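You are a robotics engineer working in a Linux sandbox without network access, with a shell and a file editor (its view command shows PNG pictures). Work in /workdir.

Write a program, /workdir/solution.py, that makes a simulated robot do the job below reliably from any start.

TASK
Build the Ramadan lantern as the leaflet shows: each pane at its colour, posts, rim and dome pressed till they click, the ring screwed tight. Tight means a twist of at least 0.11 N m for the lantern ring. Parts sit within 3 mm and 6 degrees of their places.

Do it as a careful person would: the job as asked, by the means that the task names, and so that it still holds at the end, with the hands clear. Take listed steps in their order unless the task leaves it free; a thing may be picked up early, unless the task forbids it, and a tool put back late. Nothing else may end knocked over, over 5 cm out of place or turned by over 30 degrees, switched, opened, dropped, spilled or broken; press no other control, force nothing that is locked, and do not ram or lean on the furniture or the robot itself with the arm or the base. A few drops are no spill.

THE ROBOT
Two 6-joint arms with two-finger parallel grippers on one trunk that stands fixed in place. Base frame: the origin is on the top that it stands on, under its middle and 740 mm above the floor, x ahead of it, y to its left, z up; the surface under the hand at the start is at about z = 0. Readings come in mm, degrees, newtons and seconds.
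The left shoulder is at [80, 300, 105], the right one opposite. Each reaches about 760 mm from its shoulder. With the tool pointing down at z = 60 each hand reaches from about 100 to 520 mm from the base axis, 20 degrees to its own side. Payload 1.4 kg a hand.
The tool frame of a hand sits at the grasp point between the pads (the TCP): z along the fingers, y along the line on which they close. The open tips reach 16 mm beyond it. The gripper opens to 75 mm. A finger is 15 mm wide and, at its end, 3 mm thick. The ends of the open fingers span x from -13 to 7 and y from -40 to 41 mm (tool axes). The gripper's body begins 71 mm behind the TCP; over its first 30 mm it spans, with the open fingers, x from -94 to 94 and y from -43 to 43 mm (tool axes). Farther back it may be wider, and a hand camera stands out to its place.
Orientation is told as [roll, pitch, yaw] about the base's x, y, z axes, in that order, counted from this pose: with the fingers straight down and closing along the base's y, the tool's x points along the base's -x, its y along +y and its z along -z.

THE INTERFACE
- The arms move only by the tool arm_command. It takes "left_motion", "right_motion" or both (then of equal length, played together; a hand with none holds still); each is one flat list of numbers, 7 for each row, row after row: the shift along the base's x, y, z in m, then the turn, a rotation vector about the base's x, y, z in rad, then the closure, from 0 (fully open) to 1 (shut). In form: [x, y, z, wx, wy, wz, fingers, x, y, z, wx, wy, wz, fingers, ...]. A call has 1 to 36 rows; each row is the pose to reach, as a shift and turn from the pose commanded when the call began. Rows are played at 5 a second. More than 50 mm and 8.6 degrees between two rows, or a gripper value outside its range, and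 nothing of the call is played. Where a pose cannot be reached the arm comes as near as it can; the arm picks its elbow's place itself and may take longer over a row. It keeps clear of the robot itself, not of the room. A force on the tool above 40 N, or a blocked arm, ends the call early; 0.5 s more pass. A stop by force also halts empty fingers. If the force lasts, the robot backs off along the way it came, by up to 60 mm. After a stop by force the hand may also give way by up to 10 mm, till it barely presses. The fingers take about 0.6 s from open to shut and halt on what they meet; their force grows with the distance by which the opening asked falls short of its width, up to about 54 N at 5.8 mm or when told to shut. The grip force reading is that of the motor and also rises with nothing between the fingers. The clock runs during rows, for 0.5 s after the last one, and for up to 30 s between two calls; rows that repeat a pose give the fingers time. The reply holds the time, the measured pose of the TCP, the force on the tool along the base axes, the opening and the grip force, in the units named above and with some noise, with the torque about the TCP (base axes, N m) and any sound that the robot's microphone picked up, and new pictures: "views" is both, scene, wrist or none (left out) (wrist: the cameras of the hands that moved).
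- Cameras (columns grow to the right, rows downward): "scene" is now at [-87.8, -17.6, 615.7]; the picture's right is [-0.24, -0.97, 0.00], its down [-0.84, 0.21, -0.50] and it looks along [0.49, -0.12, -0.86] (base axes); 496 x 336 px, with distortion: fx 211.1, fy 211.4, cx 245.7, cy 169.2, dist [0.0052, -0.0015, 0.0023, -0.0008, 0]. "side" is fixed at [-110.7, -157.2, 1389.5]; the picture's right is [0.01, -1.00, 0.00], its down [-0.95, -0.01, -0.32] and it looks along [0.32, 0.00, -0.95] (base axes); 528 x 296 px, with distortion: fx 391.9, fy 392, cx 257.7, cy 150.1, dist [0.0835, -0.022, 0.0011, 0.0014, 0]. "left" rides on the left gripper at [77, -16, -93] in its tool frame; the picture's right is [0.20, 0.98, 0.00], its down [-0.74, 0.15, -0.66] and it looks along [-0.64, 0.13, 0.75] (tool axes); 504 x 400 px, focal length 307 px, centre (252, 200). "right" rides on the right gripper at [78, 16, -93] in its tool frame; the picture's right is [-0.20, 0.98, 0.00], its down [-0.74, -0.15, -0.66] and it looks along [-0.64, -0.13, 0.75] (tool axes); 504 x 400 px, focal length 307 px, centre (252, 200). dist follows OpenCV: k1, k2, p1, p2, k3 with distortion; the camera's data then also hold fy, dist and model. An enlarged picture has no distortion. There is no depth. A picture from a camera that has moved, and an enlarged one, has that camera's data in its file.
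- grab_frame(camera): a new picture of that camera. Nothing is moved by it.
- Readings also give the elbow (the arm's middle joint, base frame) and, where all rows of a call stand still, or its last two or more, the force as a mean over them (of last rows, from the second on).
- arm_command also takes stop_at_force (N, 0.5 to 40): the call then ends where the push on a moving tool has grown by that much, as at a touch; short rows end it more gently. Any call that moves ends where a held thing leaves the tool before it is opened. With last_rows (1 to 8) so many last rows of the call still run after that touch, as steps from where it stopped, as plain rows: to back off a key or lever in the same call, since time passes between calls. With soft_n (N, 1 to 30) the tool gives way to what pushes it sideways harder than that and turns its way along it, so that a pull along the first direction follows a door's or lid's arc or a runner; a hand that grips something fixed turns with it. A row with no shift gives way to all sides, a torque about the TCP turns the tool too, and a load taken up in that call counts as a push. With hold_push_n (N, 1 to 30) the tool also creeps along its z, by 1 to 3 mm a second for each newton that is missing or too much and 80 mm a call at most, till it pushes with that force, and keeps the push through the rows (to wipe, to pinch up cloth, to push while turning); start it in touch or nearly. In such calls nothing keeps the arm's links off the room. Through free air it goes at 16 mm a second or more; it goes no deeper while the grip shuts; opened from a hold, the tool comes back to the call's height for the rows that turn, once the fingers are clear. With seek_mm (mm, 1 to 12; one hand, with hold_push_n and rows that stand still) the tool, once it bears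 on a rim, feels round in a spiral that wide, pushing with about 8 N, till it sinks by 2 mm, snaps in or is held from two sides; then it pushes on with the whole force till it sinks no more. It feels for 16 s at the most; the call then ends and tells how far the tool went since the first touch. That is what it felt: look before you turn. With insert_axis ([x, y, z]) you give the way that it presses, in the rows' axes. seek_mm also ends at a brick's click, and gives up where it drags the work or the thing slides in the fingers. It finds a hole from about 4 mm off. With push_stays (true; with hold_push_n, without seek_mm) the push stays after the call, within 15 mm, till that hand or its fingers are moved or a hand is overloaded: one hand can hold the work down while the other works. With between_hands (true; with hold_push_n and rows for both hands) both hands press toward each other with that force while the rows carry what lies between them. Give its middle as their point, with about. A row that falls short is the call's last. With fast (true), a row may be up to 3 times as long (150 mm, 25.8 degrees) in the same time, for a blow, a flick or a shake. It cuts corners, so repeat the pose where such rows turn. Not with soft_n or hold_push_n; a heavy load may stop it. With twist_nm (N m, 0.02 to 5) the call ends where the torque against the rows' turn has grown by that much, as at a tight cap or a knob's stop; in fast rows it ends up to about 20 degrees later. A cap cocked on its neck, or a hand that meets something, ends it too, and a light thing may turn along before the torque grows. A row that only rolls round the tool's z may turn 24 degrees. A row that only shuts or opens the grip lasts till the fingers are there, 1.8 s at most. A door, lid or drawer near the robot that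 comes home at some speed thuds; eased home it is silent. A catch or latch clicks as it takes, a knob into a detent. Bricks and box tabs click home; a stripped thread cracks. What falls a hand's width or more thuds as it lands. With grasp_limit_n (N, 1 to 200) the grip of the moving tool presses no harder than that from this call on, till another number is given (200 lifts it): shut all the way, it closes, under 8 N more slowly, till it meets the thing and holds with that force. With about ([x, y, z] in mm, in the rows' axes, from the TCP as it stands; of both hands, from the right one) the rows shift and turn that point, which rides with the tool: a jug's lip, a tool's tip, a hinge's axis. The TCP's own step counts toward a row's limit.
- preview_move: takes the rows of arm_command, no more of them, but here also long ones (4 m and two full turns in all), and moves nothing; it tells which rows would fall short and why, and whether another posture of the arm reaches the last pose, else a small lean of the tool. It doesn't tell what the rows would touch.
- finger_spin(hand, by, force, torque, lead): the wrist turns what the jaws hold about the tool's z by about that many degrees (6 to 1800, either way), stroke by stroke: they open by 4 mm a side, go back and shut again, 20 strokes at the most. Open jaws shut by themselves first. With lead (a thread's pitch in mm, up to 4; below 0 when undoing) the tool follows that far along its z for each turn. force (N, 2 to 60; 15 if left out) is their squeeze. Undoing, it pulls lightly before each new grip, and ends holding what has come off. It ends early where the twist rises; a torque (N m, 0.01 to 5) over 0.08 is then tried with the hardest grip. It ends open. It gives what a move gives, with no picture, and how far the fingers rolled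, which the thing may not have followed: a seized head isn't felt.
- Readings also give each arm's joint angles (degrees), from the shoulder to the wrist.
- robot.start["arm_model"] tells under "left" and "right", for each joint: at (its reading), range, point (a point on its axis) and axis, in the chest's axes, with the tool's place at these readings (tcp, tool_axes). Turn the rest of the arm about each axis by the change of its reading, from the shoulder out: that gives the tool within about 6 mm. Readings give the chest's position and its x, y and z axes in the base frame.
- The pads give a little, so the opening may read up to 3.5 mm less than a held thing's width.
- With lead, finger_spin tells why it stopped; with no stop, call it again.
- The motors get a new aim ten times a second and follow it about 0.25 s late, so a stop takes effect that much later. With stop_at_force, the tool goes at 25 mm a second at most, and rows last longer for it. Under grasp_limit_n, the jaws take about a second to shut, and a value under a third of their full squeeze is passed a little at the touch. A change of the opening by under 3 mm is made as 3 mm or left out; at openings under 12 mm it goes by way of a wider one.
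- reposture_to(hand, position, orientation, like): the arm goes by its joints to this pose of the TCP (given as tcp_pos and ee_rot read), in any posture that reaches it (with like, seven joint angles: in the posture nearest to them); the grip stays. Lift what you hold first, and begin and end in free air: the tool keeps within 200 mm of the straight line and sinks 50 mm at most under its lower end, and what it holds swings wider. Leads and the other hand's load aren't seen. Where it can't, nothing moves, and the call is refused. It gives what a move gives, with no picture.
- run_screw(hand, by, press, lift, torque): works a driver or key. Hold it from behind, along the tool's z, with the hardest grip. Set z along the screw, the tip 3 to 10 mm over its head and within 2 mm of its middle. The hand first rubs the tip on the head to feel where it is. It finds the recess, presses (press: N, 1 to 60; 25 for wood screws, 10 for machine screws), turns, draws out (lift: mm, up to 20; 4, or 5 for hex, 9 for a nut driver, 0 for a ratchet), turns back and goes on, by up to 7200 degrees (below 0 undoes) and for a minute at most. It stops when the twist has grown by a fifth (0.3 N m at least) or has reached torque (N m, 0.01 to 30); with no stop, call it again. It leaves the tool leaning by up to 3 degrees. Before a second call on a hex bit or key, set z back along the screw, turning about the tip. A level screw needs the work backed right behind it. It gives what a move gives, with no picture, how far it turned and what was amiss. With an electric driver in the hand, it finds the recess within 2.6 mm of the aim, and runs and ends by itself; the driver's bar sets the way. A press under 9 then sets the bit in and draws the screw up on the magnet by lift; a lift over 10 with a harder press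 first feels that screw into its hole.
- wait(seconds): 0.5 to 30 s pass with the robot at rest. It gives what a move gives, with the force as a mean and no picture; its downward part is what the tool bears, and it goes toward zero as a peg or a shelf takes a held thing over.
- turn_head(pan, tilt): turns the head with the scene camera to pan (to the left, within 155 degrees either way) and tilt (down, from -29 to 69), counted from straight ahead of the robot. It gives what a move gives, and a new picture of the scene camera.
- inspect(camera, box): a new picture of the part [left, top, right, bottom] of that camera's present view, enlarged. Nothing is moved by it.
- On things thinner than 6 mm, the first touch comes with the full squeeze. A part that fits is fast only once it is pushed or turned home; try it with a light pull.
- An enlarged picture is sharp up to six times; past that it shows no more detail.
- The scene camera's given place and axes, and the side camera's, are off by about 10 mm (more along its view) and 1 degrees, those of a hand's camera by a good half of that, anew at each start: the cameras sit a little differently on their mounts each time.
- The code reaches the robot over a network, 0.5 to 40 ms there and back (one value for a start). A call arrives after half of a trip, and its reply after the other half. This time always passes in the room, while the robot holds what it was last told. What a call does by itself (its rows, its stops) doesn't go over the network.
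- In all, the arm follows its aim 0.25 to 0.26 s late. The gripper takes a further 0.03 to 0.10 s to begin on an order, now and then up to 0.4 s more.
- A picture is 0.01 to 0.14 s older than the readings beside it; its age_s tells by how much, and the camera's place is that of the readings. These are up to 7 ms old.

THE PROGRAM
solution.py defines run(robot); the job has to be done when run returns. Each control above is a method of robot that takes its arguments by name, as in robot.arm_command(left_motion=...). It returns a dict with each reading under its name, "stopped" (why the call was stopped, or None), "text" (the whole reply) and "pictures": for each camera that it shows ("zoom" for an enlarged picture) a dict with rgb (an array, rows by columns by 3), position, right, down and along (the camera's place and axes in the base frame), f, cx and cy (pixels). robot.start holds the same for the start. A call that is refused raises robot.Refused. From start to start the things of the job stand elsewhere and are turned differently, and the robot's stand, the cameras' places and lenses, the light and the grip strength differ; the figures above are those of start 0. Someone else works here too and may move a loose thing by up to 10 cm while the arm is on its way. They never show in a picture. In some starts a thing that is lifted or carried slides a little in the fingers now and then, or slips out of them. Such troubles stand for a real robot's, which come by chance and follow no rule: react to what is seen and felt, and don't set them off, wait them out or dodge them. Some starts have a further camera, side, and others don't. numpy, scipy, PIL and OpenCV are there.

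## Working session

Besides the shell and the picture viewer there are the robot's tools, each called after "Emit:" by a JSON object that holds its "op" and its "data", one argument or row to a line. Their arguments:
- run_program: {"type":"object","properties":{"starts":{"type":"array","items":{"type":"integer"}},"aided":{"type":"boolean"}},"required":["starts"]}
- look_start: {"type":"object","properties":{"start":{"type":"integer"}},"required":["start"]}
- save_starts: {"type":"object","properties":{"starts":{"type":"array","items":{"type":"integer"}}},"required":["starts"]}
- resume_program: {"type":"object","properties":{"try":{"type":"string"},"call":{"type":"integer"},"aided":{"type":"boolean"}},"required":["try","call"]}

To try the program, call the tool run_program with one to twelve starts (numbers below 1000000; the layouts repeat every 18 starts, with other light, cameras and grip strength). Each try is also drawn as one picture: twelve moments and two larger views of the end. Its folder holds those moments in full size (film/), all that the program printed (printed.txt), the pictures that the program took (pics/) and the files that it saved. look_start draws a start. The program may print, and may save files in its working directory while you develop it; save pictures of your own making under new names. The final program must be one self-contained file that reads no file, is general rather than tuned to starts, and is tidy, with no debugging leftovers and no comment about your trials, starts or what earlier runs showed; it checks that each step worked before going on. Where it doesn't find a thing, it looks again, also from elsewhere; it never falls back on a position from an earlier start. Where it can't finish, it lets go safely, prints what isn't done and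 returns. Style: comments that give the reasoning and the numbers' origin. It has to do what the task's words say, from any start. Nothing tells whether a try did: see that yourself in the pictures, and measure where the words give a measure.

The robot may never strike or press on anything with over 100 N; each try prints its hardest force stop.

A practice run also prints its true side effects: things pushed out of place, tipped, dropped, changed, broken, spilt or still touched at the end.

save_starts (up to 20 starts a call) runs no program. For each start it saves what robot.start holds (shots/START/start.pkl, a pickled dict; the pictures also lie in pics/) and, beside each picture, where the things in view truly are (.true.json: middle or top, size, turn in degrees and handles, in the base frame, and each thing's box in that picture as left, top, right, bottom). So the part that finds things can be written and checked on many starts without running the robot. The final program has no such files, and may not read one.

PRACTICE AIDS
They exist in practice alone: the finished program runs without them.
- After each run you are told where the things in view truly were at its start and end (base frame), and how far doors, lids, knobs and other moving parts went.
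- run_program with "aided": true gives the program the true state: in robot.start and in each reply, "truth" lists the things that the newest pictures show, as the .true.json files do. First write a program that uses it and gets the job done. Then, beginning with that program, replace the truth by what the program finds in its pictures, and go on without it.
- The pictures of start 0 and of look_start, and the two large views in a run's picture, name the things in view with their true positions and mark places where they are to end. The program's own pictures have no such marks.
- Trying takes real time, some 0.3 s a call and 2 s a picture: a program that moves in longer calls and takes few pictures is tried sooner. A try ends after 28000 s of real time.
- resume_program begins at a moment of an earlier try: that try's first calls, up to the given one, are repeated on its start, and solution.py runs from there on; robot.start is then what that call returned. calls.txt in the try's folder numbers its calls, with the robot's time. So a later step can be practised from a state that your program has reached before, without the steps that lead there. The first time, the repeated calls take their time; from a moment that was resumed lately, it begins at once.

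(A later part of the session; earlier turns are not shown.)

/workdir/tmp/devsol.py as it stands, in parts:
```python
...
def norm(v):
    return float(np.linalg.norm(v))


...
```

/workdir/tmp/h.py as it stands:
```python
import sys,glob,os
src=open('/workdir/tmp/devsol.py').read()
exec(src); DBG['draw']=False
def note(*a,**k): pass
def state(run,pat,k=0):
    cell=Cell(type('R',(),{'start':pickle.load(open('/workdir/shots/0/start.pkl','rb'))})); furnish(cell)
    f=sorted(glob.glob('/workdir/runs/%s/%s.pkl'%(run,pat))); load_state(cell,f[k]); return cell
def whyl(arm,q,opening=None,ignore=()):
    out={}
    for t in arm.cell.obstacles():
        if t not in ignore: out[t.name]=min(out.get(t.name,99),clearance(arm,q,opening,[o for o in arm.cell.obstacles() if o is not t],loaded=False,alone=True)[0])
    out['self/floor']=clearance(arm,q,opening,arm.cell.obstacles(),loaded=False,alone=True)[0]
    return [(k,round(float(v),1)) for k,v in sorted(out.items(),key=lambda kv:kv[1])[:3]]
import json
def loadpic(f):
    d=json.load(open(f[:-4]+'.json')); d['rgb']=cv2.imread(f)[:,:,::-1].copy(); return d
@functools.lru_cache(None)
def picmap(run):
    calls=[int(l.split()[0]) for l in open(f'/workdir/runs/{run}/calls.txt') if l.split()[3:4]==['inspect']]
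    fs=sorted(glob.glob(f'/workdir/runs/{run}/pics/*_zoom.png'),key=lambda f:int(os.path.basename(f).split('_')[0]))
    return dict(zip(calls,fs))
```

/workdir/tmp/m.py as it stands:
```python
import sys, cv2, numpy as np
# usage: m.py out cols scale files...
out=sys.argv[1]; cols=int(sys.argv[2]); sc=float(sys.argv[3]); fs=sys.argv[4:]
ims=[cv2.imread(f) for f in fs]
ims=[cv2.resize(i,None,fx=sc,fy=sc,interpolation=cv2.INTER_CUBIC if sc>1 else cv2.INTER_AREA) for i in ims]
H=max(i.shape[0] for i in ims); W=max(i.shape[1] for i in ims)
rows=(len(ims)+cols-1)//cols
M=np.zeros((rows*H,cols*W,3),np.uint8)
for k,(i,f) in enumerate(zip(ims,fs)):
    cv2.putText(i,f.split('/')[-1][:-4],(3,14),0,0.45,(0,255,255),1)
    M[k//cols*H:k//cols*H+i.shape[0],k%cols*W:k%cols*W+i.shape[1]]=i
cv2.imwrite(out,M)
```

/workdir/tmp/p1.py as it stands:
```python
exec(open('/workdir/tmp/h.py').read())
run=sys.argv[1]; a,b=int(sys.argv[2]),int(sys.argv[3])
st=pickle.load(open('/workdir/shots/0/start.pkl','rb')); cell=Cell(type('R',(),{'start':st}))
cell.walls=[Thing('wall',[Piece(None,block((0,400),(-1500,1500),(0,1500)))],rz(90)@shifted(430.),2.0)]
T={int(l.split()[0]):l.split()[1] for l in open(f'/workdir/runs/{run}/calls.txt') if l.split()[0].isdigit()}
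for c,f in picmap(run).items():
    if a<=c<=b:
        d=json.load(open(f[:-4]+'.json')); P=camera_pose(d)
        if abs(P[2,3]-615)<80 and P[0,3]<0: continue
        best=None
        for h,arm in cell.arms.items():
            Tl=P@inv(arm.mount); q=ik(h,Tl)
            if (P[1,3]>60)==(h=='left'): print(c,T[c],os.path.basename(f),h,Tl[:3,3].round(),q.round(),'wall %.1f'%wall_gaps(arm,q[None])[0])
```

Emit:
{"op": "run_program", "data": {
  "starts": [1109,1110,1111,1112,1113,1114,1115,1116,1117,1118,1119,1120]
}}

```text
start 1109: the program ran to its end; ended at 1500 s after 949 calls; force stops 0; side effects: none; picture: runs/064_start1109/film.png
truly, at the start (base frame, mm): lantern base middle [290.0, -122.0, 19.0], turned -9.0 degrees; lantern candle middle [357.0, 276.0, 29.0], turned -131.0 degrees; red pane middle [449.0, 298.0, 56.0], turned 2.0 degrees; green pane middle [451.0, 218.0, 56.0], turned 2.0 degrees; blue pane middle [453.0, 138.0, 56.0], turned 2.0 degrees; red pane middle [450.0, 258.0, 56.0], turned 2.0 degrees; green pane middle [452.0, 178.0, 56.0], turned 2.0 degrees; blue pane middle [455.0, 98.0, 56.0], turned 2.0 degrees; lantern crown middle [332.0, -314.0, 6.0], turned 132.0 degrees; lantern post middle [453.0, 40.0, 54.0], turned -90.0 degrees; lantern post middle [453.0, 0.0, 54.0], turned -90.0 degrees; lantern post middle [453.0, -40.0, 54.0], turned -90.0 degrees; lantern post middle [453.0, -80.0, 54.0], turned -90.0 degrees; lantern post middle [453.0, -120.0, 54.0], turned -90.0 degrees; lantern post middle [453.0, -160.0, 54.0], turned -90.0 degrees; lantern rim middle [266.0, 87.0, 8.0], turned -120.0 degrees
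truly, at the end (base frame, mm): lantern base middle [231.0, 22.0, 19.0], turned -2.0 degrees; lantern candle middle [231.0, 23.0, 45.0], turned 151.0 degrees; red pane middle [229.0, -24.0, 67.0], turned -2.0 degrees; green pane middle [270.0, -2.0, 67.0], turned -122.0 degrees; blue pane middle [274.0, 45.0, 67.0], turned -62.0 degrees; red pane middle [232.0, 73.0, 67.0], turned -2.0 degrees; green pane middle [190.0, 48.0, 67.0], turned -122.0 degrees; blue pane middle [188.0, -1.0, 67.0], turned -62.0 degrees; lantern crown middle [230.0, 22.0, 208.0], turned -162.0 degrees; lantern post middle [205.0, 71.0, 79.0], turned -127.0 degrees; lantern post middle [175.0, 24.0, 79.0], turned -140.0 degrees; lantern post middle [261.0, 69.0, 79.0], turned -94.0 degrees; lantern post middle [201.0, -26.0, 79.0], turned -63.0 degrees; lantern post middle [287.0, 20.0, 79.0], turned -31.0 degrees; lantern post middle [257.0, -28.0, 79.0], turned -108.0 degrees; lantern rim middle [231.0, 22.0, 128.0], turned -122.0 degrees
ring: the twist reads 0.24 N m
The lantern is built.

start 1110: the program ran to its end; ended at 1547 s after 959 calls; force stops 0; side effects: none; picture: runs/064_start1110/film.png
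truly, at the start (base frame, mm): lantern base middle [335.0, -110.0, 19.0], turned -87.0 degrees; lantern candle middle [337.0, 400.0, 29.0], turned -149.0 degrees; red pane middle [461.0, 346.0, 56.0], turned 10.0 degrees; green pane middle [475.0, 268.0, 56.0], turned 10.0 degrees; blue pane middle [488.0, 189.0, 56.0], turned 10.0 degrees; red pane middle [468.0, 307.0, 56.0], turned 10.0 degrees; green pane middle [481.0, 228.0, 56.0], turned 10.0 degrees; blue pane middle [495.0, 149.0, 56.0], turned 10.0 degrees; lantern crown middle [174.0, -211.0, 6.0], turned -109.0 degrees; lantern post middle [452.0, 92.0, 54.0], turned -92.0 degrees; lantern post middle [451.0, 52.0, 54.0], turned -92.0 degrees; lantern post middle [449.0, 12.0, 54.0], turned -92.0 degrees; lantern post middle [448.0, -28.0, 54.0], turned -92.0 degrees; lantern post middle [447.0, -68.0, 54.0], turned -92.0 degrees; lantern post middle [445.0, -108.0, 54.0], turned -92.0 degrees; lantern rim middle [295.0, 138.0, 8.0], turned 111.0 degrees
truly, at the end (base frame, mm): lantern base middle [186.0, 4.0, 19.0], turned -67.0 degrees; lantern candle middle [186.0, 5.0, 45.0], turned 144.0 degrees; red pane middle [228.0, 22.0, 67.0], turned -67.0 degrees; green pane middle [179.0, -44.0, 67.0], turned -7.0 degrees; blue pane middle [224.0, -26.0, 67.0], turned -127.0 degrees; red pane middle [141.0, -15.0, 67.0], turned -67.0 degrees; green pane middle [192.0, 52.0, 67.0], turned -7.0 degrees; blue pane middle [147.0, 33.0, 67.0], turned -127.0 degrees; lantern crown middle [185.0, 4.0, 208.0], turned -120.0 degrees; lantern post middle [164.0, 56.0, 79.0], turned -142.0 degrees; lantern post middle [220.0, 49.0, 79.0], turned -99.0 degrees; lantern post middle [130.0, 11.0, 79.0], turned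 -142.0 degrees; lantern post middle [241.0, -3.0, 79.0], turned -51.0 degrees; lantern post middle [152.0, -40.0, 79.0], turned -8.0 degrees; lantern post middle [207.0, -48.0, 79.0], turned -96.0 degrees; lantern rim middle [186.0, 4.0, 128.0], turned 52.0 degrees
ring: the twist reads 0.24 N m
The lantern is built.

start 1111: the program ran to its end; ended at 1562 s after 966 calls; force stops 0; side effects: none; picture: runs/064_start1111/film.png
truly, at the start (base frame, mm): lantern base middle [186.0, -69.0, 19.0], turned 11.0 degrees; lantern candle middle [310.0, -28.0, 29.0], turned 124.0 degrees; red pane middle [392.0, 357.0, 56.0], turned -9.0 degrees; green pane middle [379.0, 278.0, 56.0], turned -9.0 degrees; blue pane middle [367.0, 199.0, 56.0], turned -9.0 degrees; red pane middle [385.0, 318.0, 56.0], turned -9.0 degrees; green pane middle [373.0, 239.0, 56.0], turned -9.0 degrees; blue pane middle [360.0, 160.0, 56.0], turned -9.0 degrees; lantern crown middle [310.0, -143.0, 6.0], turned -81.0 degrees; lantern post middle [450.0, 91.0, 54.0], turned -94.0 degrees; lantern post middle [447.0, 51.0, 54.0], turned -94.0 degrees; lantern post middle [444.0, 11.0, 54.0], turned -94.0 degrees; lantern post middle [442.0, -29.0, 54.0], turned -94.0 degrees; lantern post middle [439.0, -69.0, 54.0], turned -94.0 degrees; lantern post middle [437.0, -109.0, 54.0], turned -94.0 degrees; lantern rim middle [221.0, 149.0, 8.0], turned -86.0 degrees
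truly, at the end (base frame, mm): lantern base middle [188.0, -11.0, 19.0], turned -10.0 degrees; lantern candle middle [189.0, -11.0, 45.0], turned 133.0 degrees; red pane middle [196.0, 34.0, 67.0], turned -10.0 degrees; green pane middle [153.0, 18.0, 67.0], turned -130.0 degrees; blue pane middle [145.0, -27.0, 67.0], turned -70.0 degrees; red pane middle [180.0, -59.0, 67.0], turned -10.0 degrees; green pane middle [225.0, -42.0, 67.0], turned -130.0 degrees; blue pane middle [233.0, 6.0, 67.0], turned -70.0 degrees; lantern crown middle [188.0, -12.0, 208.0], turned -60.0 degrees; lantern post middle [169.0, 41.0, 79.0], turned -175.0 degrees; lantern post middle [224.0, 32.0, 79.0], turned -130.0 degrees; lantern post middle [133.0, -2.0, 79.0], turned -25.0 degrees; lantern post middle [243.0, -21.0, 79.0], turned -23.0 degrees; lantern post middle [152.0, -54.0, 79.0], turned -55.0 degrees; lantern post middle [208.0, -64.0, 79.0], turned -130.0 degrees; lantern rim middle [188.0, -11.0, 128.0], turned -130.0 degrees
ring: the twist reads 0.27 N m
The lantern is built.

start 1112: the program ran to its end; ended at 1698 s after 1127 calls; force stops 0; side effects: none; picture: runs/064_start1112/film.png
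truly, at the start (base frame, mm): lantern base middle [289.0, -129.0, 19.0], turned -33.0 degrees; lantern candle middle [265.0, 252.0, 29.0], turned -8.0 degrees; red pane middle [460.0, 327.0, 56.0], turned 6.0 degrees; green pane middle [468.0, 247.0, 56.0], turned 6.0 degrees; blue pane middle [476.0, 167.0, 56.0], turned 6.0 degrees; red pane middle [464.0, 287.0, 56.0], turned 6.0 degrees; green pane middle [472.0, 207.0, 56.0], turned 6.0 degrees; blue pane middle [480.0, 128.0, 56.0], turned 6.0 degrees; lantern crown middle [329.0, -506.0, 6.0], turned -92.0 degrees; lantern post middle [453.0, 40.0, 54.0], turned -90.0 degrees; lantern post middle [453.0, 0.0, 54.0], turned -90.0 degrees; lantern post middle [453.0, -40.0, 54.0], turned -90.0 degrees; lantern post middle [453.0, -80.0, 54.0], turned -90.0 degrees; lantern post middle [453.0, -120.0, 54.0], turned -90.0 degrees; lantern post middle [453.0, -160.0, 54.0], turned -90.0 degrees; lantern rim middle [272.0, 106.0, 8.0], turned -155.0 degrees
truly, at the end (base frame, mm): lantern base middle [215.0, 25.0, 19.0], turned -61.0 degrees; lantern candle middle [215.0, 25.0, 45.0], turned -62.0 degrees; red pane middle [173.0, 1.0, 67.0], turned -61.0 degrees; green pane middle [214.0, -24.0, 67.0], turned -1.0 degrees; blue pane middle [257.0, 0.0, 67.0], turned -121.0 degrees; red pane middle [258.0, 48.0, 67.0], turned -61.0 degrees; green pane middle [216.0, 73.0, 67.0], turned -1.0 degrees; blue pane middle [174.0, 50.0, 67.0], turned -121.0 degrees; lantern crown middle [215.0, 25.0, 208.0], turned 7.0 degrees; lantern post middle [189.0, 74.0, 79.0], turned -123.0 degrees; lantern post middle [159.0, 26.0, 79.0], turned -47.0 degrees; lantern post middle [245.0, 73.0, 79.0], turned -67.0 degrees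; lantern post middle [186.0, -23.0, 79.0], turned -60.0 degrees; lantern post middle [271.0, 24.0, 79.0], turned -40.0 degrees; lantern post middle [242.0, -24.0, 79.0], turned -90.0 degrees; lantern rim middle [215.0, 25.0, 128.0], turned 179.0 degrees
post: the post is not seen in its place
ring: the twist reads 0.22 N m
The lantern is built.

start 1113: the program ran to its end; ended at 1579 s after 980 calls; force stops 0; side effects: none; picture: runs/064_start1113/film.png
truly, at the start (base frame, mm): lantern base middle [313.0, -78.0, 19.0], turned -109.0 degrees; lantern candle middle [509.0, 359.0, 29.0], turned 2.0 degrees; red pane middle [437.0, 400.0, 56.0], turned -22.0 degrees; green pane middle [407.0, 325.0, 56.0], turned -22.0 degrees; blue pane middle [377.0, 251.0, 56.0], turned -22.0 degrees; red pane middle [422.0, 363.0, 56.0], turned -22.0 degrees; green pane middle [392.0, 288.0, 56.0], turned -22.0 degrees; blue pane middle [362.0, 214.0, 56.0], turned -22.0 degrees; lantern crown middle [195.0, -419.0, 6.0], turned -41.0 degrees; lantern post middle [453.0, 90.0, 54.0], turned -90.0 degrees; lantern post middle [453.0, 50.0, 54.0], turned -90.0 degrees; lantern post middle [453.0, 10.0, 54.0], turned -90.0 degrees; lantern post middle [453.0, -30.0, 54.0], turned -90.0 degrees; lantern post middle [453.0, -70.0, 54.0], turned -90.0 degrees; lantern post middle [453.0, -110.0, 54.0], turned -90.0 degrees; lantern rim middle [335.0, 100.0, 8.0], turned -90.0 degrees
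truly, at the end (base frame, mm): lantern base middle [187.0, 4.0, 19.0], turned -133.0 degrees; lantern candle middle [186.0, 4.0, 45.0], turned -43.0 degrees; red pane middle [222.0, -29.0, 67.0], turned -134.0 degrees; green pane middle [233.0, 19.0, 67.0], turned -73.0 degrees; blue pane middle [198.0, 52.0, 67.0], turned -13.0 degrees; red pane middle [151.0, 37.0, 67.0], turned -133.0 degrees; green pane middle [140.0, -10.0, 67.0], turned -73.0 degrees; blue pane middle [176.0, -43.0, 67.0], turned -13.0 degrees; lantern crown middle [187.0, 5.0, 208.0], turned 74.0 degrees; lantern post middle [171.0, 58.0, 79.0], turned -133.0 degrees; lantern post middle [132.0, 17.0, 79.0], turned -145.0 degrees; lantern post middle [225.0, 45.0, 79.0], turned -102.0 degrees; lantern post middle [148.0, -36.0, 79.0], turned -175.0 degrees; lantern post middle [241.0, -8.0, 79.0], turned -34.0 degrees; lantern post middle [203.0, -49.0, 79.0], turned -121.0 degrees; lantern rim middle [187.0, 4.0, 128.0], turned -134.0 degrees
ring: the twist reads 0.29 N m
The lantern is built.

start 1114: the program ran to its end; ended at 1627 s after 1018 calls; force stops 0; side effects: none; picture: runs/064_start1114/film.png
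truly, at the start (base frame, mm): lantern base middle [330.0, -135.0, 19.0], turned -90.0 degrees; lantern candle middle [284.0, 222.0, 29.0], turned 12.0 degrees; red pane middle [459.0, 322.0, 56.0], turned -2.0 degrees; green pane middle [456.0, 242.0, 56.0], turned -2.0 degrees; blue pane middle [453.0, 162.0, 56.0], turned -2.0 degrees; red pane middle [458.0, 282.0, 56.0], turned -2.0 degrees; green pane middle [455.0, 202.0, 56.0], turned -2.0 degrees; blue pane middle [451.0, 122.0, 56.0], turned -2.0 degrees; lantern crown middle [286.0, -419.0, 6.0], turned -9.0 degrees; lantern post middle [451.0, 41.0, 54.0], turned -91.0 degrees; lantern post middle [450.0, 1.0, 54.0], turned -91.0 degrees; lantern post middle [449.0, -39.0, 54.0], turned -91.0 degrees; lantern post middle [449.0, -79.0, 54.0], turned -91.0 degrees; lantern post middle [448.0, -119.0, 54.0], turned -91.0 degrees; lantern post middle [448.0, -159.0, 54.0], turned -91.0 degrees; lantern rim middle [257.0, 70.0, 8.0], turned 175.0 degrees
truly, at the end (base frame, mm): lantern base middle [221.0, 34.0, 19.0], turned -118.0 degrees; lantern candle middle [221.0, 34.0, 45.0], turned -34.0 degrees; red pane middle [178.0, 57.0, 67.0], turned -119.0 degrees; green pane middle [264.0, 61.0, 67.0], turned -58.0 degrees; blue pane middle [219.0, 83.0, 67.0], turned 1.0 degrees; red pane middle [264.0, 11.0, 67.0], turned -118.0 degrees; green pane middle [179.0, 9.0, 67.0], turned -58.0 degrees; blue pane middle [222.0, -12.0, 67.0], turned 2.0 degrees; lantern crown middle [221.0, 34.0, 208.0], turned 84.0 degrees; lantern post middle [191.0, 82.0, 79.0], turned -118.0 degrees; lantern post middle [165.0, 33.0, 79.0], turned -58.0 degrees; lantern post middle [247.0, 83.0, 79.0], turned -63.0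 degrees; lantern post middle [194.0, -15.0, 79.0], turned -54.0 degrees; lantern post middle [276.0, 36.0, 79.0], turned -21.0 degrees; lantern post middle [250.0, -13.0, 79.0], turned -75.0 degrees; lantern rim middle [221.0, 34.0, 128.0], turned -179.0 degrees
ring: the twist reads 0.25 N m
The lantern is built.

start 1115: the program ran to its end; ended at 1563 s after 987 calls; force stops 0; side effects: none; picture: runs/064_start1115/film.png
truly, at the start (base frame, mm): lantern base middle [315.0, -125.0, 19.0], turned -100.0 degrees; lantern candle middle [518.0, 267.0, 29.0], turned 108.0 degrees; red pane middle [446.0, 340.0, 56.0], turned 1.0 degrees; green pane middle [448.0, 260.0, 56.0], turned 1.0 degrees; blue pane middle [450.0, 180.0, 56.0], turned 1.0 degrees; red pane middle [447.0, 300.0, 56.0], turned 1.0 degrees; green pane middle [449.0, 220.0, 56.0], turned 1.0 degrees; blue pane middle [451.0, 140.0, 56.0], turned 1.0 degrees; lantern crown middle [352.0, -279.0, 6.0], turned -8.0 degrees; lantern post middle [453.0, 40.0, 54.0], turned -90.0 degrees; lantern post middle [453.0, 0.0, 54.0], turned -90.0 degrees; lantern post middle [453.0, -40.0, 54.0], turned -90.0 degrees; lantern post middle [453.0, -80.0, 54.0], turned -90.0 degrees; lantern post middle [453.0, -120.0, 54.0], turned -90.0 degrees; lantern post middle [453.0, -160.0, 54.0], turned -90.0 degrees; lantern rim middle [189.0, 49.0, 8.0], turned 7.0 degrees
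truly, at the end (base frame, mm): lantern base middle [230.0, 29.0, 19.0], turned -120.0 degrees; lantern candle middle [231.0, 29.0, 45.0], turned 8.0 degrees; red pane middle [186.0, 55.0, 67.0], turned -120.0 degrees; green pane middle [189.0, 5.0, 67.0], turned -60.0 degrees; blue pane middle [231.0, -16.0, 67.0], turned 0.0 degrees; red pane middle [273.0, 6.0, 67.0], turned -120.0 degrees; green pane middle [272.0, 54.0, 67.0], turned -60.0 degrees; blue pane middle [230.0, 78.0, 67.0], turned 0.0 degrees; lantern crown middle [230.0, 29.0, 208.0], turned 49.0 degrees; lantern post middle [202.0, 78.0, 79.0], turned -121.0 degrees; lantern post middle [174.0, 29.0, 79.0], turned -45.0 degrees; lantern post middle [258.0, 78.0, 79.0], turned -61.0 degrees; lantern post middle [203.0, -19.0, 79.0], turned -47.0 degrees; lantern post middle [286.0, 30.0, 79.0], turned -15.0 degrees; lantern post middle [259.0, -19.0, 79.0], turned -61.0 degrees; lantern rim middle [230.0, 29.0, 128.0], turned 1.0 degrees
ring: the twist reads 0.27 N m
The lantern is built.

start 1116: the program ran to its end; ended at 1544 s after 994 calls; force stops 0; side effects: none; picture: runs/064_start1116/film.png
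truly, at the start (base frame, mm): lantern base middle [305.0, -109.0, 19.0], turned -88.0 degrees; lantern candle middle [269.0, 176.0, 29.0], turned -149.0 degrees; red pane middle [491.0, 302.0, 56.0], turned -7.0 degrees; green pane middle [481.0, 223.0, 56.0], turned -7.0 degrees; blue pane middle [472.0, 143.0, 56.0], turned -7.0 degrees; red pane middle [486.0, 262.0, 56.0], turned -7.0 degrees; green pane middle [477.0, 183.0, 56.0], turned -7.0 degrees; blue pane middle [467.0, 104.0, 56.0], turned -7.0 degrees; lantern crown middle [304.0, -291.0, 6.0], turned 144.0 degrees; lantern post middle [453.0, 40.0, 54.0], turned -90.0 degrees; lantern post middle [453.0, 0.0, 54.0], turned -90.0 degrees; lantern post middle [453.0, -40.0, 54.0], turned -90.0 degrees; lantern post middle [453.0, -80.0, 54.0], turned -90.0 degrees; lantern post middle [453.0, -120.0, 54.0], turned -90.0 degrees; lantern post middle [453.0, -160.0, 54.0], turned -90.0 degrees; lantern rim middle [195.0, 69.0, 8.0], turned 10.0 degrees
truly, at the end (base frame, mm): lantern base middle [210.0, 17.0, 19.0], turned -62.0 degrees; lantern candle middle [210.0, 18.0, 45.0], turned -179.0 degrees; red pane middle [253.0, 40.0, 67.0], turned -62.0 degrees; green pane middle [208.0, -31.0, 67.0], turned -2.0 degrees; blue pane middle [251.0, -9.0, 67.0], turned -123.0 degrees; red pane middle [167.0, -5.0, 67.0], turned -63.0 degrees; green pane middle [212.0, 66.0, 67.0], turned -3.0 degrees; blue pane middle [169.0, 43.0, 67.0], turned -123.0 degrees; lantern crown middle [211.0, 18.0, 208.0], turned -160.0 degrees; lantern post middle [184.0, 67.0, 79.0], turned -121.0 degrees; lantern post middle [154.0, 20.0, 79.0], turned -46.0 degrees; lantern post middle [240.0, 65.0, 79.0], turned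 -64.0 degrees; lantern post middle [180.0, -30.0, 79.0], turned -63.0 degrees; lantern post middle [266.0, 15.0, 79.0], turned -47.0 degrees; lantern post middle [236.0, -32.0, 79.0], turned -106.0 degrees; lantern rim middle [210.0, 17.0, 128.0], turned -3.0 degrees
ring: the twist reads 0.23 N m
The lantern is built.

start 1117: the program ran to its end; ended at 1530 s after 981 calls; force stops 0; side effects: none; picture: runs/064_start1117/film.png
truly, at the start (base frame, mm): lantern base middle [302.0, -129.0, 19.0], turned 74.0 degrees; lantern candle middle [433.0, 89.0, 29.0], turned 12.0 degrees; red pane middle [449.0, 343.0, 56.0], turned 2.0 degrees; green pane middle [452.0, 263.0, 56.0], turned 2.0 degrees; blue pane middle [455.0, 183.0, 56.0], turned 2.0 degrees; red pane middle [450.0, 303.0, 56.0], turned 2.0 degrees; green pane middle [453.0, 223.0, 56.0], turned 2.0 degrees; blue pane middle [457.0, 143.0, 56.0], turned 2.0 degrees; lantern crown middle [249.0, -297.0, 6.0], turned 169.0 degrees; lantern post middle [453.0, 40.0, 54.0], turned -90.0 degrees; lantern post middle [453.0, 0.0, 54.0], turned -90.0 degrees; lantern post middle [453.0, -40.0, 54.0], turned -90.0 degrees; lantern post middle [453.0, -80.0, 54.0], turned -90.0 degrees; lantern post middle [453.0, -120.0, 54.0], turned -90.0 degrees; lantern post middle [453.0, -160.0, 54.0], turned -90.0 degrees; lantern rim middle [288.0, 89.0, 8.0], turned -101.0 degrees
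truly, at the end (base frame, mm): lantern base middle [213.0, 22.0, 19.0], turned 58.0 degrees; lantern candle middle [213.0, 21.0, 45.0], turned 16.0 degrees; red pane middle [254.0, -4.0, 67.0], turned -122.0 degrees; green pane middle [173.0, 0.0, 67.0], turned -62.0 degrees; blue pane middle [211.0, -26.0, 67.0], turned -2.0 degrees; red pane middle [172.0, 48.0, 67.0], turned -122.0 degrees; green pane middle [256.0, 45.0, 67.0], turned -62.0 degrees; blue pane middle [215.0, 70.0, 67.0], turned -2.0 degrees; lantern crown middle [213.0, 22.0, 208.0], turned -100.0 degrees; lantern post middle [187.0, 71.0, 79.0], turned -152.0 degrees; lantern post middle [157.0, 24.0, 79.0], turned -46.0 degrees; lantern post middle [243.0, 69.0, 79.0], turned -47.0 degrees; lantern post middle [184.0, -26.0, 79.0], turned -48.0 degrees; lantern post middle [269.0, 20.0, 79.0], turned -32.0 degrees; lantern post middle [240.0, -28.0, 79.0], turned -77.0 degrees; lantern rim middle [213.0, 22.0, 128.0], turned -122.0 degrees
post: the left arm cannot follow a straight line there
ring: the right arm fell short: stopped in row 5 (right hand): the held thing left the tool; the commanded pose is now the measured one
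ring: the twist reads 0.23 N m
The lantern is built.

start 1118: the program ran to its end; ended at 1581 s after 1012 calls; force stops 0; side effects: none; picture: runs/064_start1118/film.png
truly, at the start (base frame, mm): lantern base middle [262.0, -160.0, 19.0], turned 87.0 degrees; lantern candle middle [375.0, 224.0, 29.0], turned 178.0 degrees; red pane middle [477.0, 298.0, 56.0], turned -3.0 degrees; green pane middle [473.0, 218.0, 56.0], turned -3.0 degrees; blue pane middle [469.0, 138.0, 56.0], turned -3.0 degrees; red pane middle [475.0, 258.0, 56.0], turned -3.0 degrees; green pane middle [471.0, 178.0, 56.0], turned -3.0 degrees; blue pane middle [467.0, 98.0, 56.0], turned -3.0 degrees; lantern crown middle [373.0, -533.0, 6.0], turned 126.0 degrees; lantern post middle [453.0, 40.0, 54.0], turned -90.0 degrees; lantern post middle [453.0, 0.0, 54.0], turned -90.0 degrees; lantern post middle [453.0, -40.0, 54.0], turned -90.0 degrees; lantern post middle [453.0, -80.0, 54.0], turned -90.0 degrees; lantern post middle [453.0, -120.0, 54.0], turned -90.0 degrees; lantern post middle [453.0, -160.0, 54.0], turned -90.0 degrees; lantern rim middle [278.0, 38.0, 8.0], turned -92.0 degrees
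truly, at the end (base frame, mm): lantern base middle [188.0, 7.0, 19.0], turned 113.0 degrees; lantern candle middle [188.0, 7.0, 45.0], turned -171.0 degrees; red pane middle [143.0, -12.0, 67.0], turned -67.0 degrees; green pane middle [194.0, 55.0, 67.0], turned -7.0 degrees; blue pane middle [150.0, 36.0, 67.0], turned -128.0 degrees; red pane middle [233.0, 25.0, 67.0], turned -68.0 degrees; green pane middle [182.0, -41.0, 67.0], turned -8.0 degrees; blue pane middle [227.0, -23.0, 67.0], turned -128.0 degrees; lantern crown middle [187.0, 7.0, 208.0], turned -153.0 degrees; lantern post middle [167.0, 58.0, 79.0], turned -115.0 degrees; lantern post middle [222.0, 51.0, 79.0], turned -98.0 degrees; lantern post middle [132.0, 14.0, 79.0], turned -65.0 degrees; lantern post middle [243.0, -1.0, 79.0], turned -39.0 degrees; lantern post middle [154.0, -38.0, 79.0], turned -63.0 degrees; lantern rim middle [188.0, 7.0, 128.0], turned -128.0 degrees; lantern dome middle [188.0, 7.0, 175.0], turned 112.0 degrees
post: the right arm fell short: stopped in row 7 (right hand): the held thing left the tool; the commanded pose is now the measured one
ring: the twist reads 0.22 N m
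The lantern is built.

start 1119: the program ran to its end; ended at 1454 s after 948 calls; force stops 0; side effects: none; picture: runs/064_start1119/film.png
truly, at the start (base frame, mm): lantern base middle [257.0, 16.0, 19.0], turned 168.0 degrees; lantern candle middle [284.0, 441.0, 29.0], turned 124.0 degrees; red pane middle [471.0, 497.0, 56.0], turned -11.0 degrees; green pane middle [456.0, 419.0, 56.0], turned -11.0 degrees; blue pane middle [441.0, 340.0, 56.0], turned -11.0 degrees; red pane middle [464.0, 458.0, 56.0], turned -11.0 degrees; green pane middle [448.0, 379.0, 56.0], turned -11.0 degrees; blue pane middle [433.0, 301.0, 56.0], turned -11.0 degrees; lantern crown middle [352.0, -250.0, 6.0], turned -19.0 degrees; lantern post middle [453.0, 240.0, 54.0], turned -90.0 degrees; lantern post middle [453.0, 200.0, 54.0], turned -90.0 degrees; lantern post middle [453.0, 160.0, 54.0], turned -90.0 degrees; lantern post middle [453.0, 120.0, 54.0], turned -90.0 degrees; lantern post middle [453.0, 80.0, 54.0], turned -90.0 degrees; lantern post middle [453.0, 40.0, 54.0], turned -90.0 degrees; lantern rim middle [230.0, 259.0, 8.0], turned 95.0 degrees
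truly, at the end (base frame, mm): lantern base middle [239.0, 35.0, 19.0], turned -180.0 degrees; lantern candle middle [239.0, 35.0, 45.0], turned 28.0 degrees; red pane middle [239.0, 84.0, 67.0], turned 0.0 degrees; green pane middle [281.0, 12.0, 67.0], turned -120.0 degrees; blue pane middle [281.0, 60.0, 67.0], turned -59.0 degrees; red pane middle [239.0, -13.0, 67.0], turned 0.0 degrees; green pane middle [197.0, 60.0, 67.0], turned -120.0 degrees; blue pane middle [198.0, 11.0, 67.0], turned -60.0 degrees; lantern crown middle [240.0, 35.0, 208.0], turned 27.0 degrees; lantern post middle [211.0, 84.0, 79.0], turned -134.0 degrees; lantern post middle [183.0, 35.0, 79.0], turned -179.0 degrees; lantern post middle [267.0, 84.0, 79.0], turned -103.0 degrees; lantern post middle [212.0, -13.0, 79.0], turned -104.0 degrees; lantern rim middle [239.0, 35.0, 128.0], turned 1.0 degrees; lantern dome middle [239.0, 35.0, 175.0], turned -59.0 degrees; lantern ring middle [239.0, 35.0, 241.0], turned 163.0 degrees
base: the base is not where it was
ring: the twist reads 0.24 N m
The lantern is built.

start 1120: the program ran to its end; ended at 2180 s after 1440 calls; force stops 0; side effects: none; picture: runs/064_start1120/film.png
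truly, at the start (base frame, mm): lantern base middle [313.0, -123.0, 19.0], turned 115.0 degrees; lantern candle middle [408.0, 395.0, 29.0], turned -99.0 degrees; red pane middle [474.0, 304.0, 56.0], turned 2.0 degrees; green pane middle [477.0, 224.0, 56.0], turned 2.0 degrees; blue pane middle [480.0, 145.0, 56.0], turned 2.0 degrees; red pane middle [476.0, 264.0, 56.0], turned 2.0 degrees; green pane middle [478.0, 185.0, 56.0], turned 2.0 degrees; blue pane middle [481.0, 105.0, 56.0], turned 2.0 degrees; lantern crown middle [336.0, -607.0, 6.0], turned -35.0 degrees; lantern post middle [453.0, 40.0, 54.0], turned -90.0 degrees; lantern post middle [453.0, 0.0, 54.0], turned -90.0 degrees; lantern post middle [453.0, -40.0, 54.0], turned -90.0 degrees; lantern post middle [453.0, -80.0, 54.0], turned -90.0 degrees; lantern post middle [453.0, -120.0, 54.0], turned -90.0 degrees; lantern post middle [453.0, -160.0, 54.0], turned -90.0 degrees; lantern rim middle [219.0, 78.0, 8.0], turned 111.0 degrees
truly, at the end (base frame, mm): lantern base middle [223.0, -14.0, 19.0], turned 109.0 degrees; lantern candle middle [221.0, -16.0, 46.0], turned -170.0 degrees; red pane middle [175.0, -30.0, 67.0], turned -71.0 degrees; green pane middle [213.0, -64.0, 67.0], turned -11.0 degrees; blue pane middle [260.0, -46.0, 67.0], turned -131.0 degrees; red pane middle [241.0, -24.0, 68.0], turned -56.0 degrees; green pane middle [212.0, 3.0, 68.0], turned -26.0 degrees; blue pane middle [186.0, 18.0, 67.0], turned 49.0 degrees; lantern crown middle [223.0, -14.0, 208.0], turned 60.0 degrees; lantern post middle [205.0, 39.0, 79.0], turned -140.0 degrees; lantern post middle [168.0, -3.0, 79.0], turned -164.0 degrees; lantern post middle [260.0, 28.0, 79.0], turned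 -98.0 degrees; lantern post middle [186.0, -56.0, 79.0], turned -64.0 degrees; lantern post middle [278.0, -25.0, 79.0], turned -52.0 degrees; lantern post middle [241.0, -67.0, 79.0], turned -104.0 degrees; lantern rim middle [223.0, -14.0, 128.0], turned 109.0 degrees
blue pane: the blue pane is not seen in the hand
blue pane: the left arm finds no free way
blue pane: the left arm fell short: stopped in row 10 (left hand): the arm was blocked; the commanded pose is now the measured one
blue pane: the base is nowhere to be seen
blue pane: the base is nowhere to be seen
rim: the rim has not clicked
ring: the twist reads 0.23 N m
The lantern is built.
```

```bash
cd /workdir; python3 - <<'E'
import numpy as np
D={1109:((231,22,-2),[(229,-24,-2),(270,-2,-122),(274,45,-62),(232,73,-2),(190,48,-122),(188,-1,-62)]),
1110:((186,4,-67),[(228,22,-67),(179,-44,-7),(224,-26,-127),(141,-15,-67),(192,52,-7),(147,33,-127)]),
1111:((188,-11,-10),[(196,34,-10),(153,18,-130),(145,-27,-70),(180,-59,-10),(225,-42,-130),(233,6,-70)]),
1112:((215,25,-61),[(173,1,-61),(214,-24,-1),(257,0,-121),(258,48,-61),(216,73,-1),(174,50,-121)]),
1113:((187,4,-133),[(222,-29,-134),(233,19,-73),(198,52,-13),(151,37,-133),(140,-10,-73),(176,-43,-13)]),
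1114:((221,34,-118),[(178,57,-119),(264,61,-58),(219,83,1),(264,11,-118),(179,9,-58),(222,-12,2)]),
1115:((230,29,-120),[(186,55,-120),(189,5,-60),(231,-16,0),(273,6,-120),(272,54,-60),(230,78,0)]),
1116:((210,17,-62),[(253,40,-62),(208,-31,-2),(251,-9,-123),(167,-5,-63),(212,66,-3),(169,43,-123)]),
1117:((213,22,58),[(254,-4,-122),(173,0,-62),(211,-26,-2),(172,48,-122),(256,45,-62),(215,70,-2)]),
1118:((188,7,113),[(143,-12,-67),(194,55,-7),(150,36,-128),(233,25,-68),(182,-41,-8),(227,-23,-128)]),
1119:((239,35,-180),[(239,84,0),(281,12,-120),(281,60,-59),(239,-13,0),(197,60,-120),(198,11,-60)]),
1120:((223,-14,109),[(175,-30,-71),(213,-64,-11),(260,-46,-131),(241,-24,-56),(212,3,-26),(186,18,49)])}
for k,(b,P) in D.items():
    S=np.array([[b[0]+48.4*np.cos(a),b[1]+48.4*np.sin(a)] for a in np.radians(b[2]+30+60*np.arange(6))])
    print(k,[round(float(np.linalg.norm(S-p[:2],axis=1).min()),1) for p in np.array(P)])
E
python3 tmp/p1.py 064_start1120 225 620 | cut -d' ' -f1,3- | sed 's/_zoom.png//; s/  */ /g; s/\. / /g; s/wall.*//' | tr '\n' ';' | cut -c1-5200
```

```text
1109 [2.4, 2.6, 0.4, 2.7, 0.4, 0.4]
1110 [2.7, 1.1, 1.1, 0.5, 0.1, 0.4]
1111 [2.7, 3.0, 2.5, 0.5, 0.1, 0.7]
1112 [0.6, 0.6, 0.5, 0.8, 0.4, 0.5]
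1113 [0.4, 0.9, 0.8, 0.6, 0.7, 0.2]
1114 [0.4, 2.4, 0.7, 0.4, 1.2, 2.5]
1115 [2.8, 0.9, 3.5, 1.6, 0.8, 0.6]
1116 [0.4, 0.5, 0.4, 0.8, 0.7, 0.4]
1117 [0.4, 2.8, 0.5, 0.4, 0.4, 0.5]
1118 [0.5, 0.1, 0.7, 1.0, 0.1, 0.9]
1119 [0.6, 1.2, 0.8, 0.4, 0.8, 0.9]
1120 [2.3, 2.6, 0.5, 28.6, 29.5, 0.5]
227 260 left [269 -11 145.] [-47 13 87 67 -35 -72.] ;229 262 right [ 210 -208 86.] [ -3 -23 138 73 49 102.] ;231 264 left [267 -28 135.] [-51 17 84 66 -30 -70.] ;233 266 right [ 210 -208 86.] [ -3 -23 138 73 49 102.] ;236 269 left [264 -24 130.] [-51 16 85 67 -30 -70.] ;238 271 right [ 210 -208 86.] [ -3 -23 138 73 49 102.] ;241 274 left [268 -23 131.] [-50 16 85 66 -30 -70.] ;243 276 right [ 210 -208 86.] [ -3 -23 138 73 49 102.] ;251 285 left [268 -24 134.] [-50 17 84 67 -30 -70.] ;253 287 right [ 210 -208 86.] [ -3 -23 138 73 49 102.] ;256 290 left [264 -24 130.] [-51 17 85 67 -30 -70.] ;258 292 right [ 210 -208 86.] [ -3 -23 138 73 49 102.] ;266 301 left [271 -26 136.] [-50 17 84 67 -30 -70.] ;268 303 right [ 210 -208 86.] [ -3 -23 138 73 49 102.] ;271 306 left [268 -23 130.] [-50 17 85 67 -30 -70.] ;273 308 right [ 210 -208 86.] [ -3 -23 138 73 49 102.] ;281 317 left [268 -23 131.] [-50 16 86 65 -29 -70.] ;283 319 right [ 210 -208 86.] [ -3 -23 138 73 49 102.] ;286 322 left [263 -22 134.] [-50 16 85 67 -31 -70.] ;288 324 right [ 210 -208 86.] [ -3 -23 138 73 49 102.] ;291 327 left [265 -21 129.] [-50 16 86 66 -30 -70.] ;293 329 right [ 210 -208 86.] [ -3 -23 138 73 49 102.] ;301 338 left [273 -11 145.] [-46 15 85 69 -36 -75.] ;303 340 right [ 210 -208 86.] [ -3 -23 138 73 49 102.] ;310 347 left [464 228 144.] [-13 8 96 41 9 12.] ;312 350 left [470 225 119.] [-12 8 102 33 8 12.] ;319 357 right [219 -44 152.] [ 71 4 96 71 -34 -46.] ;321 359 right [ 210 -208 86.] [ -3 -23 138 73 49 102.]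 ;323 361 right [228 -44 141.] [ 67 6 96 70 -29 -42.] ;325 363 right [ 210 -208 86.] [ -3 -23 138 73 49 102.] ;333 372 right [213 -42 155.] [ 73 5 95 73 -36 -48.] ;335 374 right [ 210 -208 86.] [ -3 -23 138 73 49 102.] ;342 381 left [464 268 147.] [-5 10 91 47 4 7.] ;344 383 left [470 268 120.] [-5 11 97 40 3 6.] ;349 388 left [266 33 151.] [-50 -5 107 47 -7 -11.] ;351 390 right [ 210 -208 86.] [ -3 -23 138 73 49 102.] ;353 393 left [275 27 138.] [-50 1 102 50 -6 -11.] ;355 395 right [ 210 -208 86.] [ -3 -23 138 73 49 102.] ;358 398 left [270 25 135.] [-51 2 102 51 -6 -9.] ;360 400 right [ 210 -208 86.] [ -3 -23 138 73 49 102.] ;368 408 left [264 39 154.] [-49 -7 107 48 -8 -11.] ;370 410 right [ 210 -208 86.] [ -3 -23 138 73 49 102.] ;377 417 left [465 308 149.] [ 1 9 92 46 2 2.] ;379 420 left [466 309 117.] [ 2 10 98 40 -0 1.] ;386 427 left [177 -15 150.] [-70 -6 107 46 3 7.] ;388 429 right [ 210 -208 86.] [ -3 -23 138 73 49 102.] ;390 431 left [187 -19 134.] [-68 1 103 50 2 7.] ;392 433 right [ 210 -208 86.] [ -3 -23 138 73 49 102.] ;395 436 left [183 -16 132.] [-69 1 103 51 2 8.] ;397 438 right [ 210 -208 86.] [ -3 -23 138 73 49 102.] ;400 441 left [181 -18 133.] [-69 1 103 51 2 7.] ;402 443 right [ 210 -208 86.] [ -3 -23 138 73 49 102.] ;411 453 left [183 -18 136.] [-69 1 102 51 2 8.] ;413 455 right [ 210 -208 86.] [ -3 -23 138 73 49 102.] ;421 464 left [179 -7 151.] [-70 -7 109 47 4 8.] ;423 466 right [ 210 -208 86.] [ -3 -23 138 73 49 102.] ;430 473 left [468 187 149.] [-18 10 93 42 12 18.] ;432 475 left [468 186 115.] [-20 12 99 36 14 16.] ;437 480 right [221 56 150.] [ 75 27 68 79 -35 -51.] ;439 482 right [ 210 -208 86.] [ -3 -23 138 73 49 102.] ;441 484 right [235 50 137.] [ 71 27 69 77 -30 -48.] ;443 486 right [ 210 -208 86.] [ -3 -23 138 73 49 102.] ;446 489 right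 [233 54 135.] [ 72 28 69 77 -30 -48.] ;448 491 right [ 210 -208 86.] [ -3 -23 138 73 49 102.] ;456 500 right [217 48 153.] [ 76 25 69 80 -36 -53.] ;458 502 right [ 210 -208 86.] [ -3 -23 138 73 49 102.] ;465 509 left [467 101 145.] [-31 15 89 39 21 28.] ;467 511 left [470 107 115.] [-31 17 94 34 23 25.] ;474 518 left [193 83 144.] [-48 -10 110 70 -30 -64.] ;476 520 right [ 210 -208 86.] [ -3 -23 138 73 49 102.] ;478 523 left [184 66 136.] [-54 -8 109 67 -26 -61.] ;480 525 right [ 210 -208 86.] [ -3 -23 138 73 49 102.] ;481 526 left [185 65 136.] [-54 -8 109 67 -26 -61.] ;483 528 right [ 210 -208 86.] [ -3 -23 138 73 49 102.] ;486 531 left [184 12 116.] [-49 -5 118 48 -46 -65.] ;488 533 right [ 210 -208 86.] [ -3 -23 138 73 49 102.] ;489 534 left [184 11 117.] [-49 -5 118 48 -47 -65.] ;491 536 right [ 210 -208 86.] [ -3 -23 138 73 49 102.] ;513 559 right [ 157 -156 178.] [ 48 -20 108 82 8 -3.] ;514 560 right [ 157 -157 178.] [ 47 -20 108 82 8 -3.] ;515 561 right [ 157 -157 178.] [ 47 -20 108 82 8 -3.] ;517 563 right [175 -32 174.] [ 60 -12 107 57 15 9.] ;518 564 right [175 -31 174.] [ 60 -12 107 57 15 9.] ;520 566 right [ 301 -158 171.] [ 34 -11 105 61 -4 9.] ;522 568 right [309 11 166.] [ 57 8 91 48 -12 8.] ;537 584 right [ 156 -156 174.] [ 48 -20 109 81 8 -2.] ;538 585 right [ 156 -156 174.] [ 48 -20 109 81 8 -2.] ;539 586 right [ 156 -156 174.] [ 48 -20 109 81 8 -2.] ;541 588 right [174 -29 173.] [ 60 -11 107 56 15 9.] ;542 589 right [174 -29 173.] [ 60 -11 107 56 15 9.] ;544 591 right [ 300 -161 177.] [ 34 -12 105 61 -4 9.] ;546 593 right [308 15 164.] [ 58 8 91 49 -12 7.] ;549 596 left [198 180 177.] [-47 1 95 110 21 106.] ;551 598 right [ 346 -279 171.] [ 12 7 87 80 -15 -5.] ;553 600 right [ 164 -430 169.] [-40 -22 112 81 -18 -30.] ;555 602 right [ 288 -392 197.] [-18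 -18 104 69 -13 -28.] ;562 610 left [249 207 149.] [-42 -16 114 76 32 61.] ;5
```

View /workdir/runs/064_start1120/film.png

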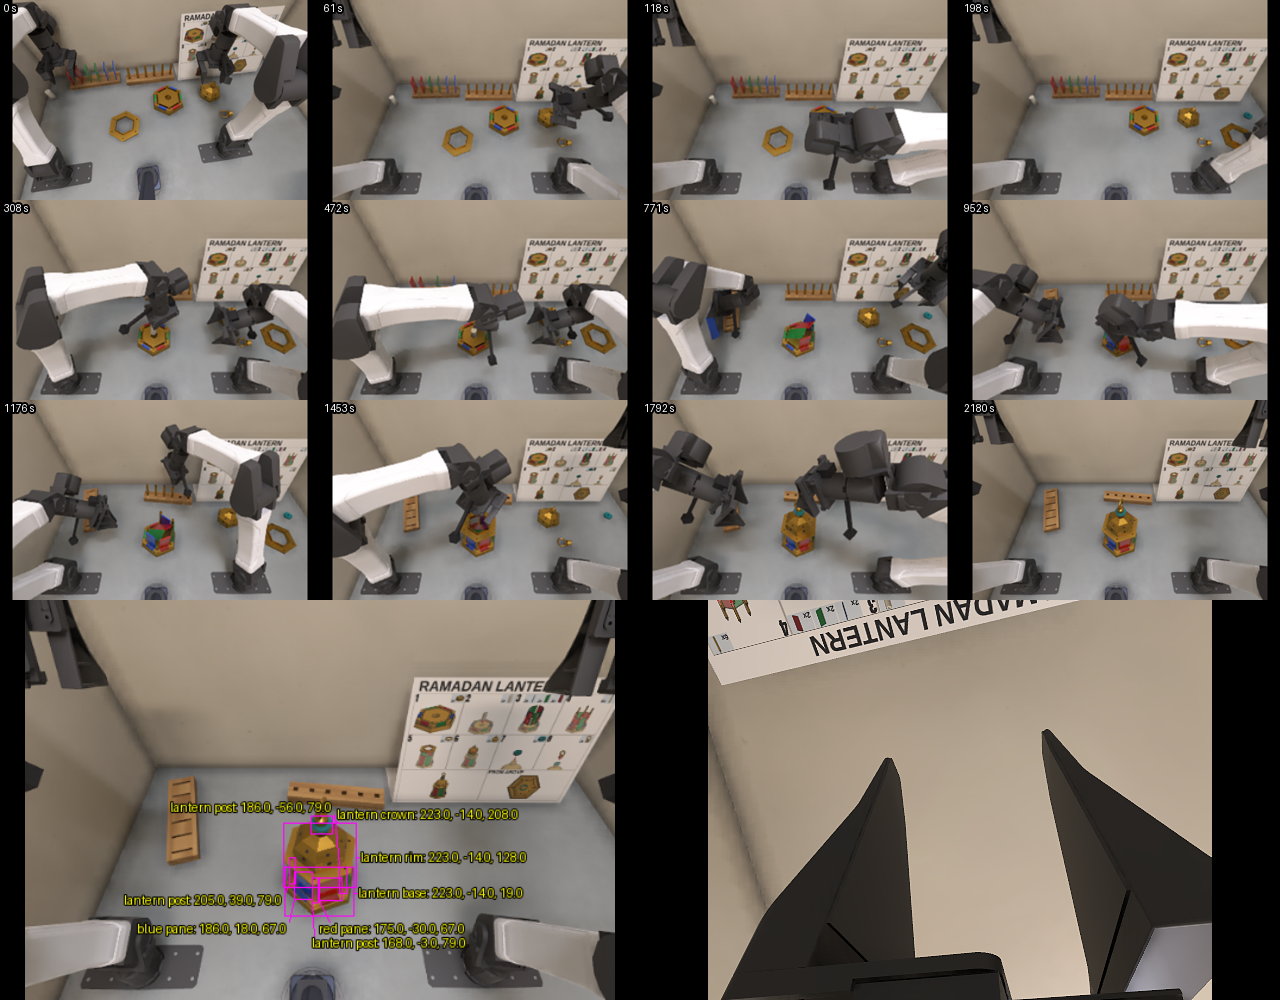

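```bash
cd /workdir/runs/064_start1120/pics; python3 /workdir/tmp/m.py /workdir/tmp/m1120.png 4 0.7 511_zoom.png 518_zoom.png 519_zoom.png 520_zoom.png 523_zoom.png 524_zoom.png 526_zoom.png 527_zoom.png 528_zoom.png 531_zoom.png 532_zoom.png 533_zoom.png; sed -n 468,500p ../calls.txt | tr '\n' ';'
```

```text
(no output)
```

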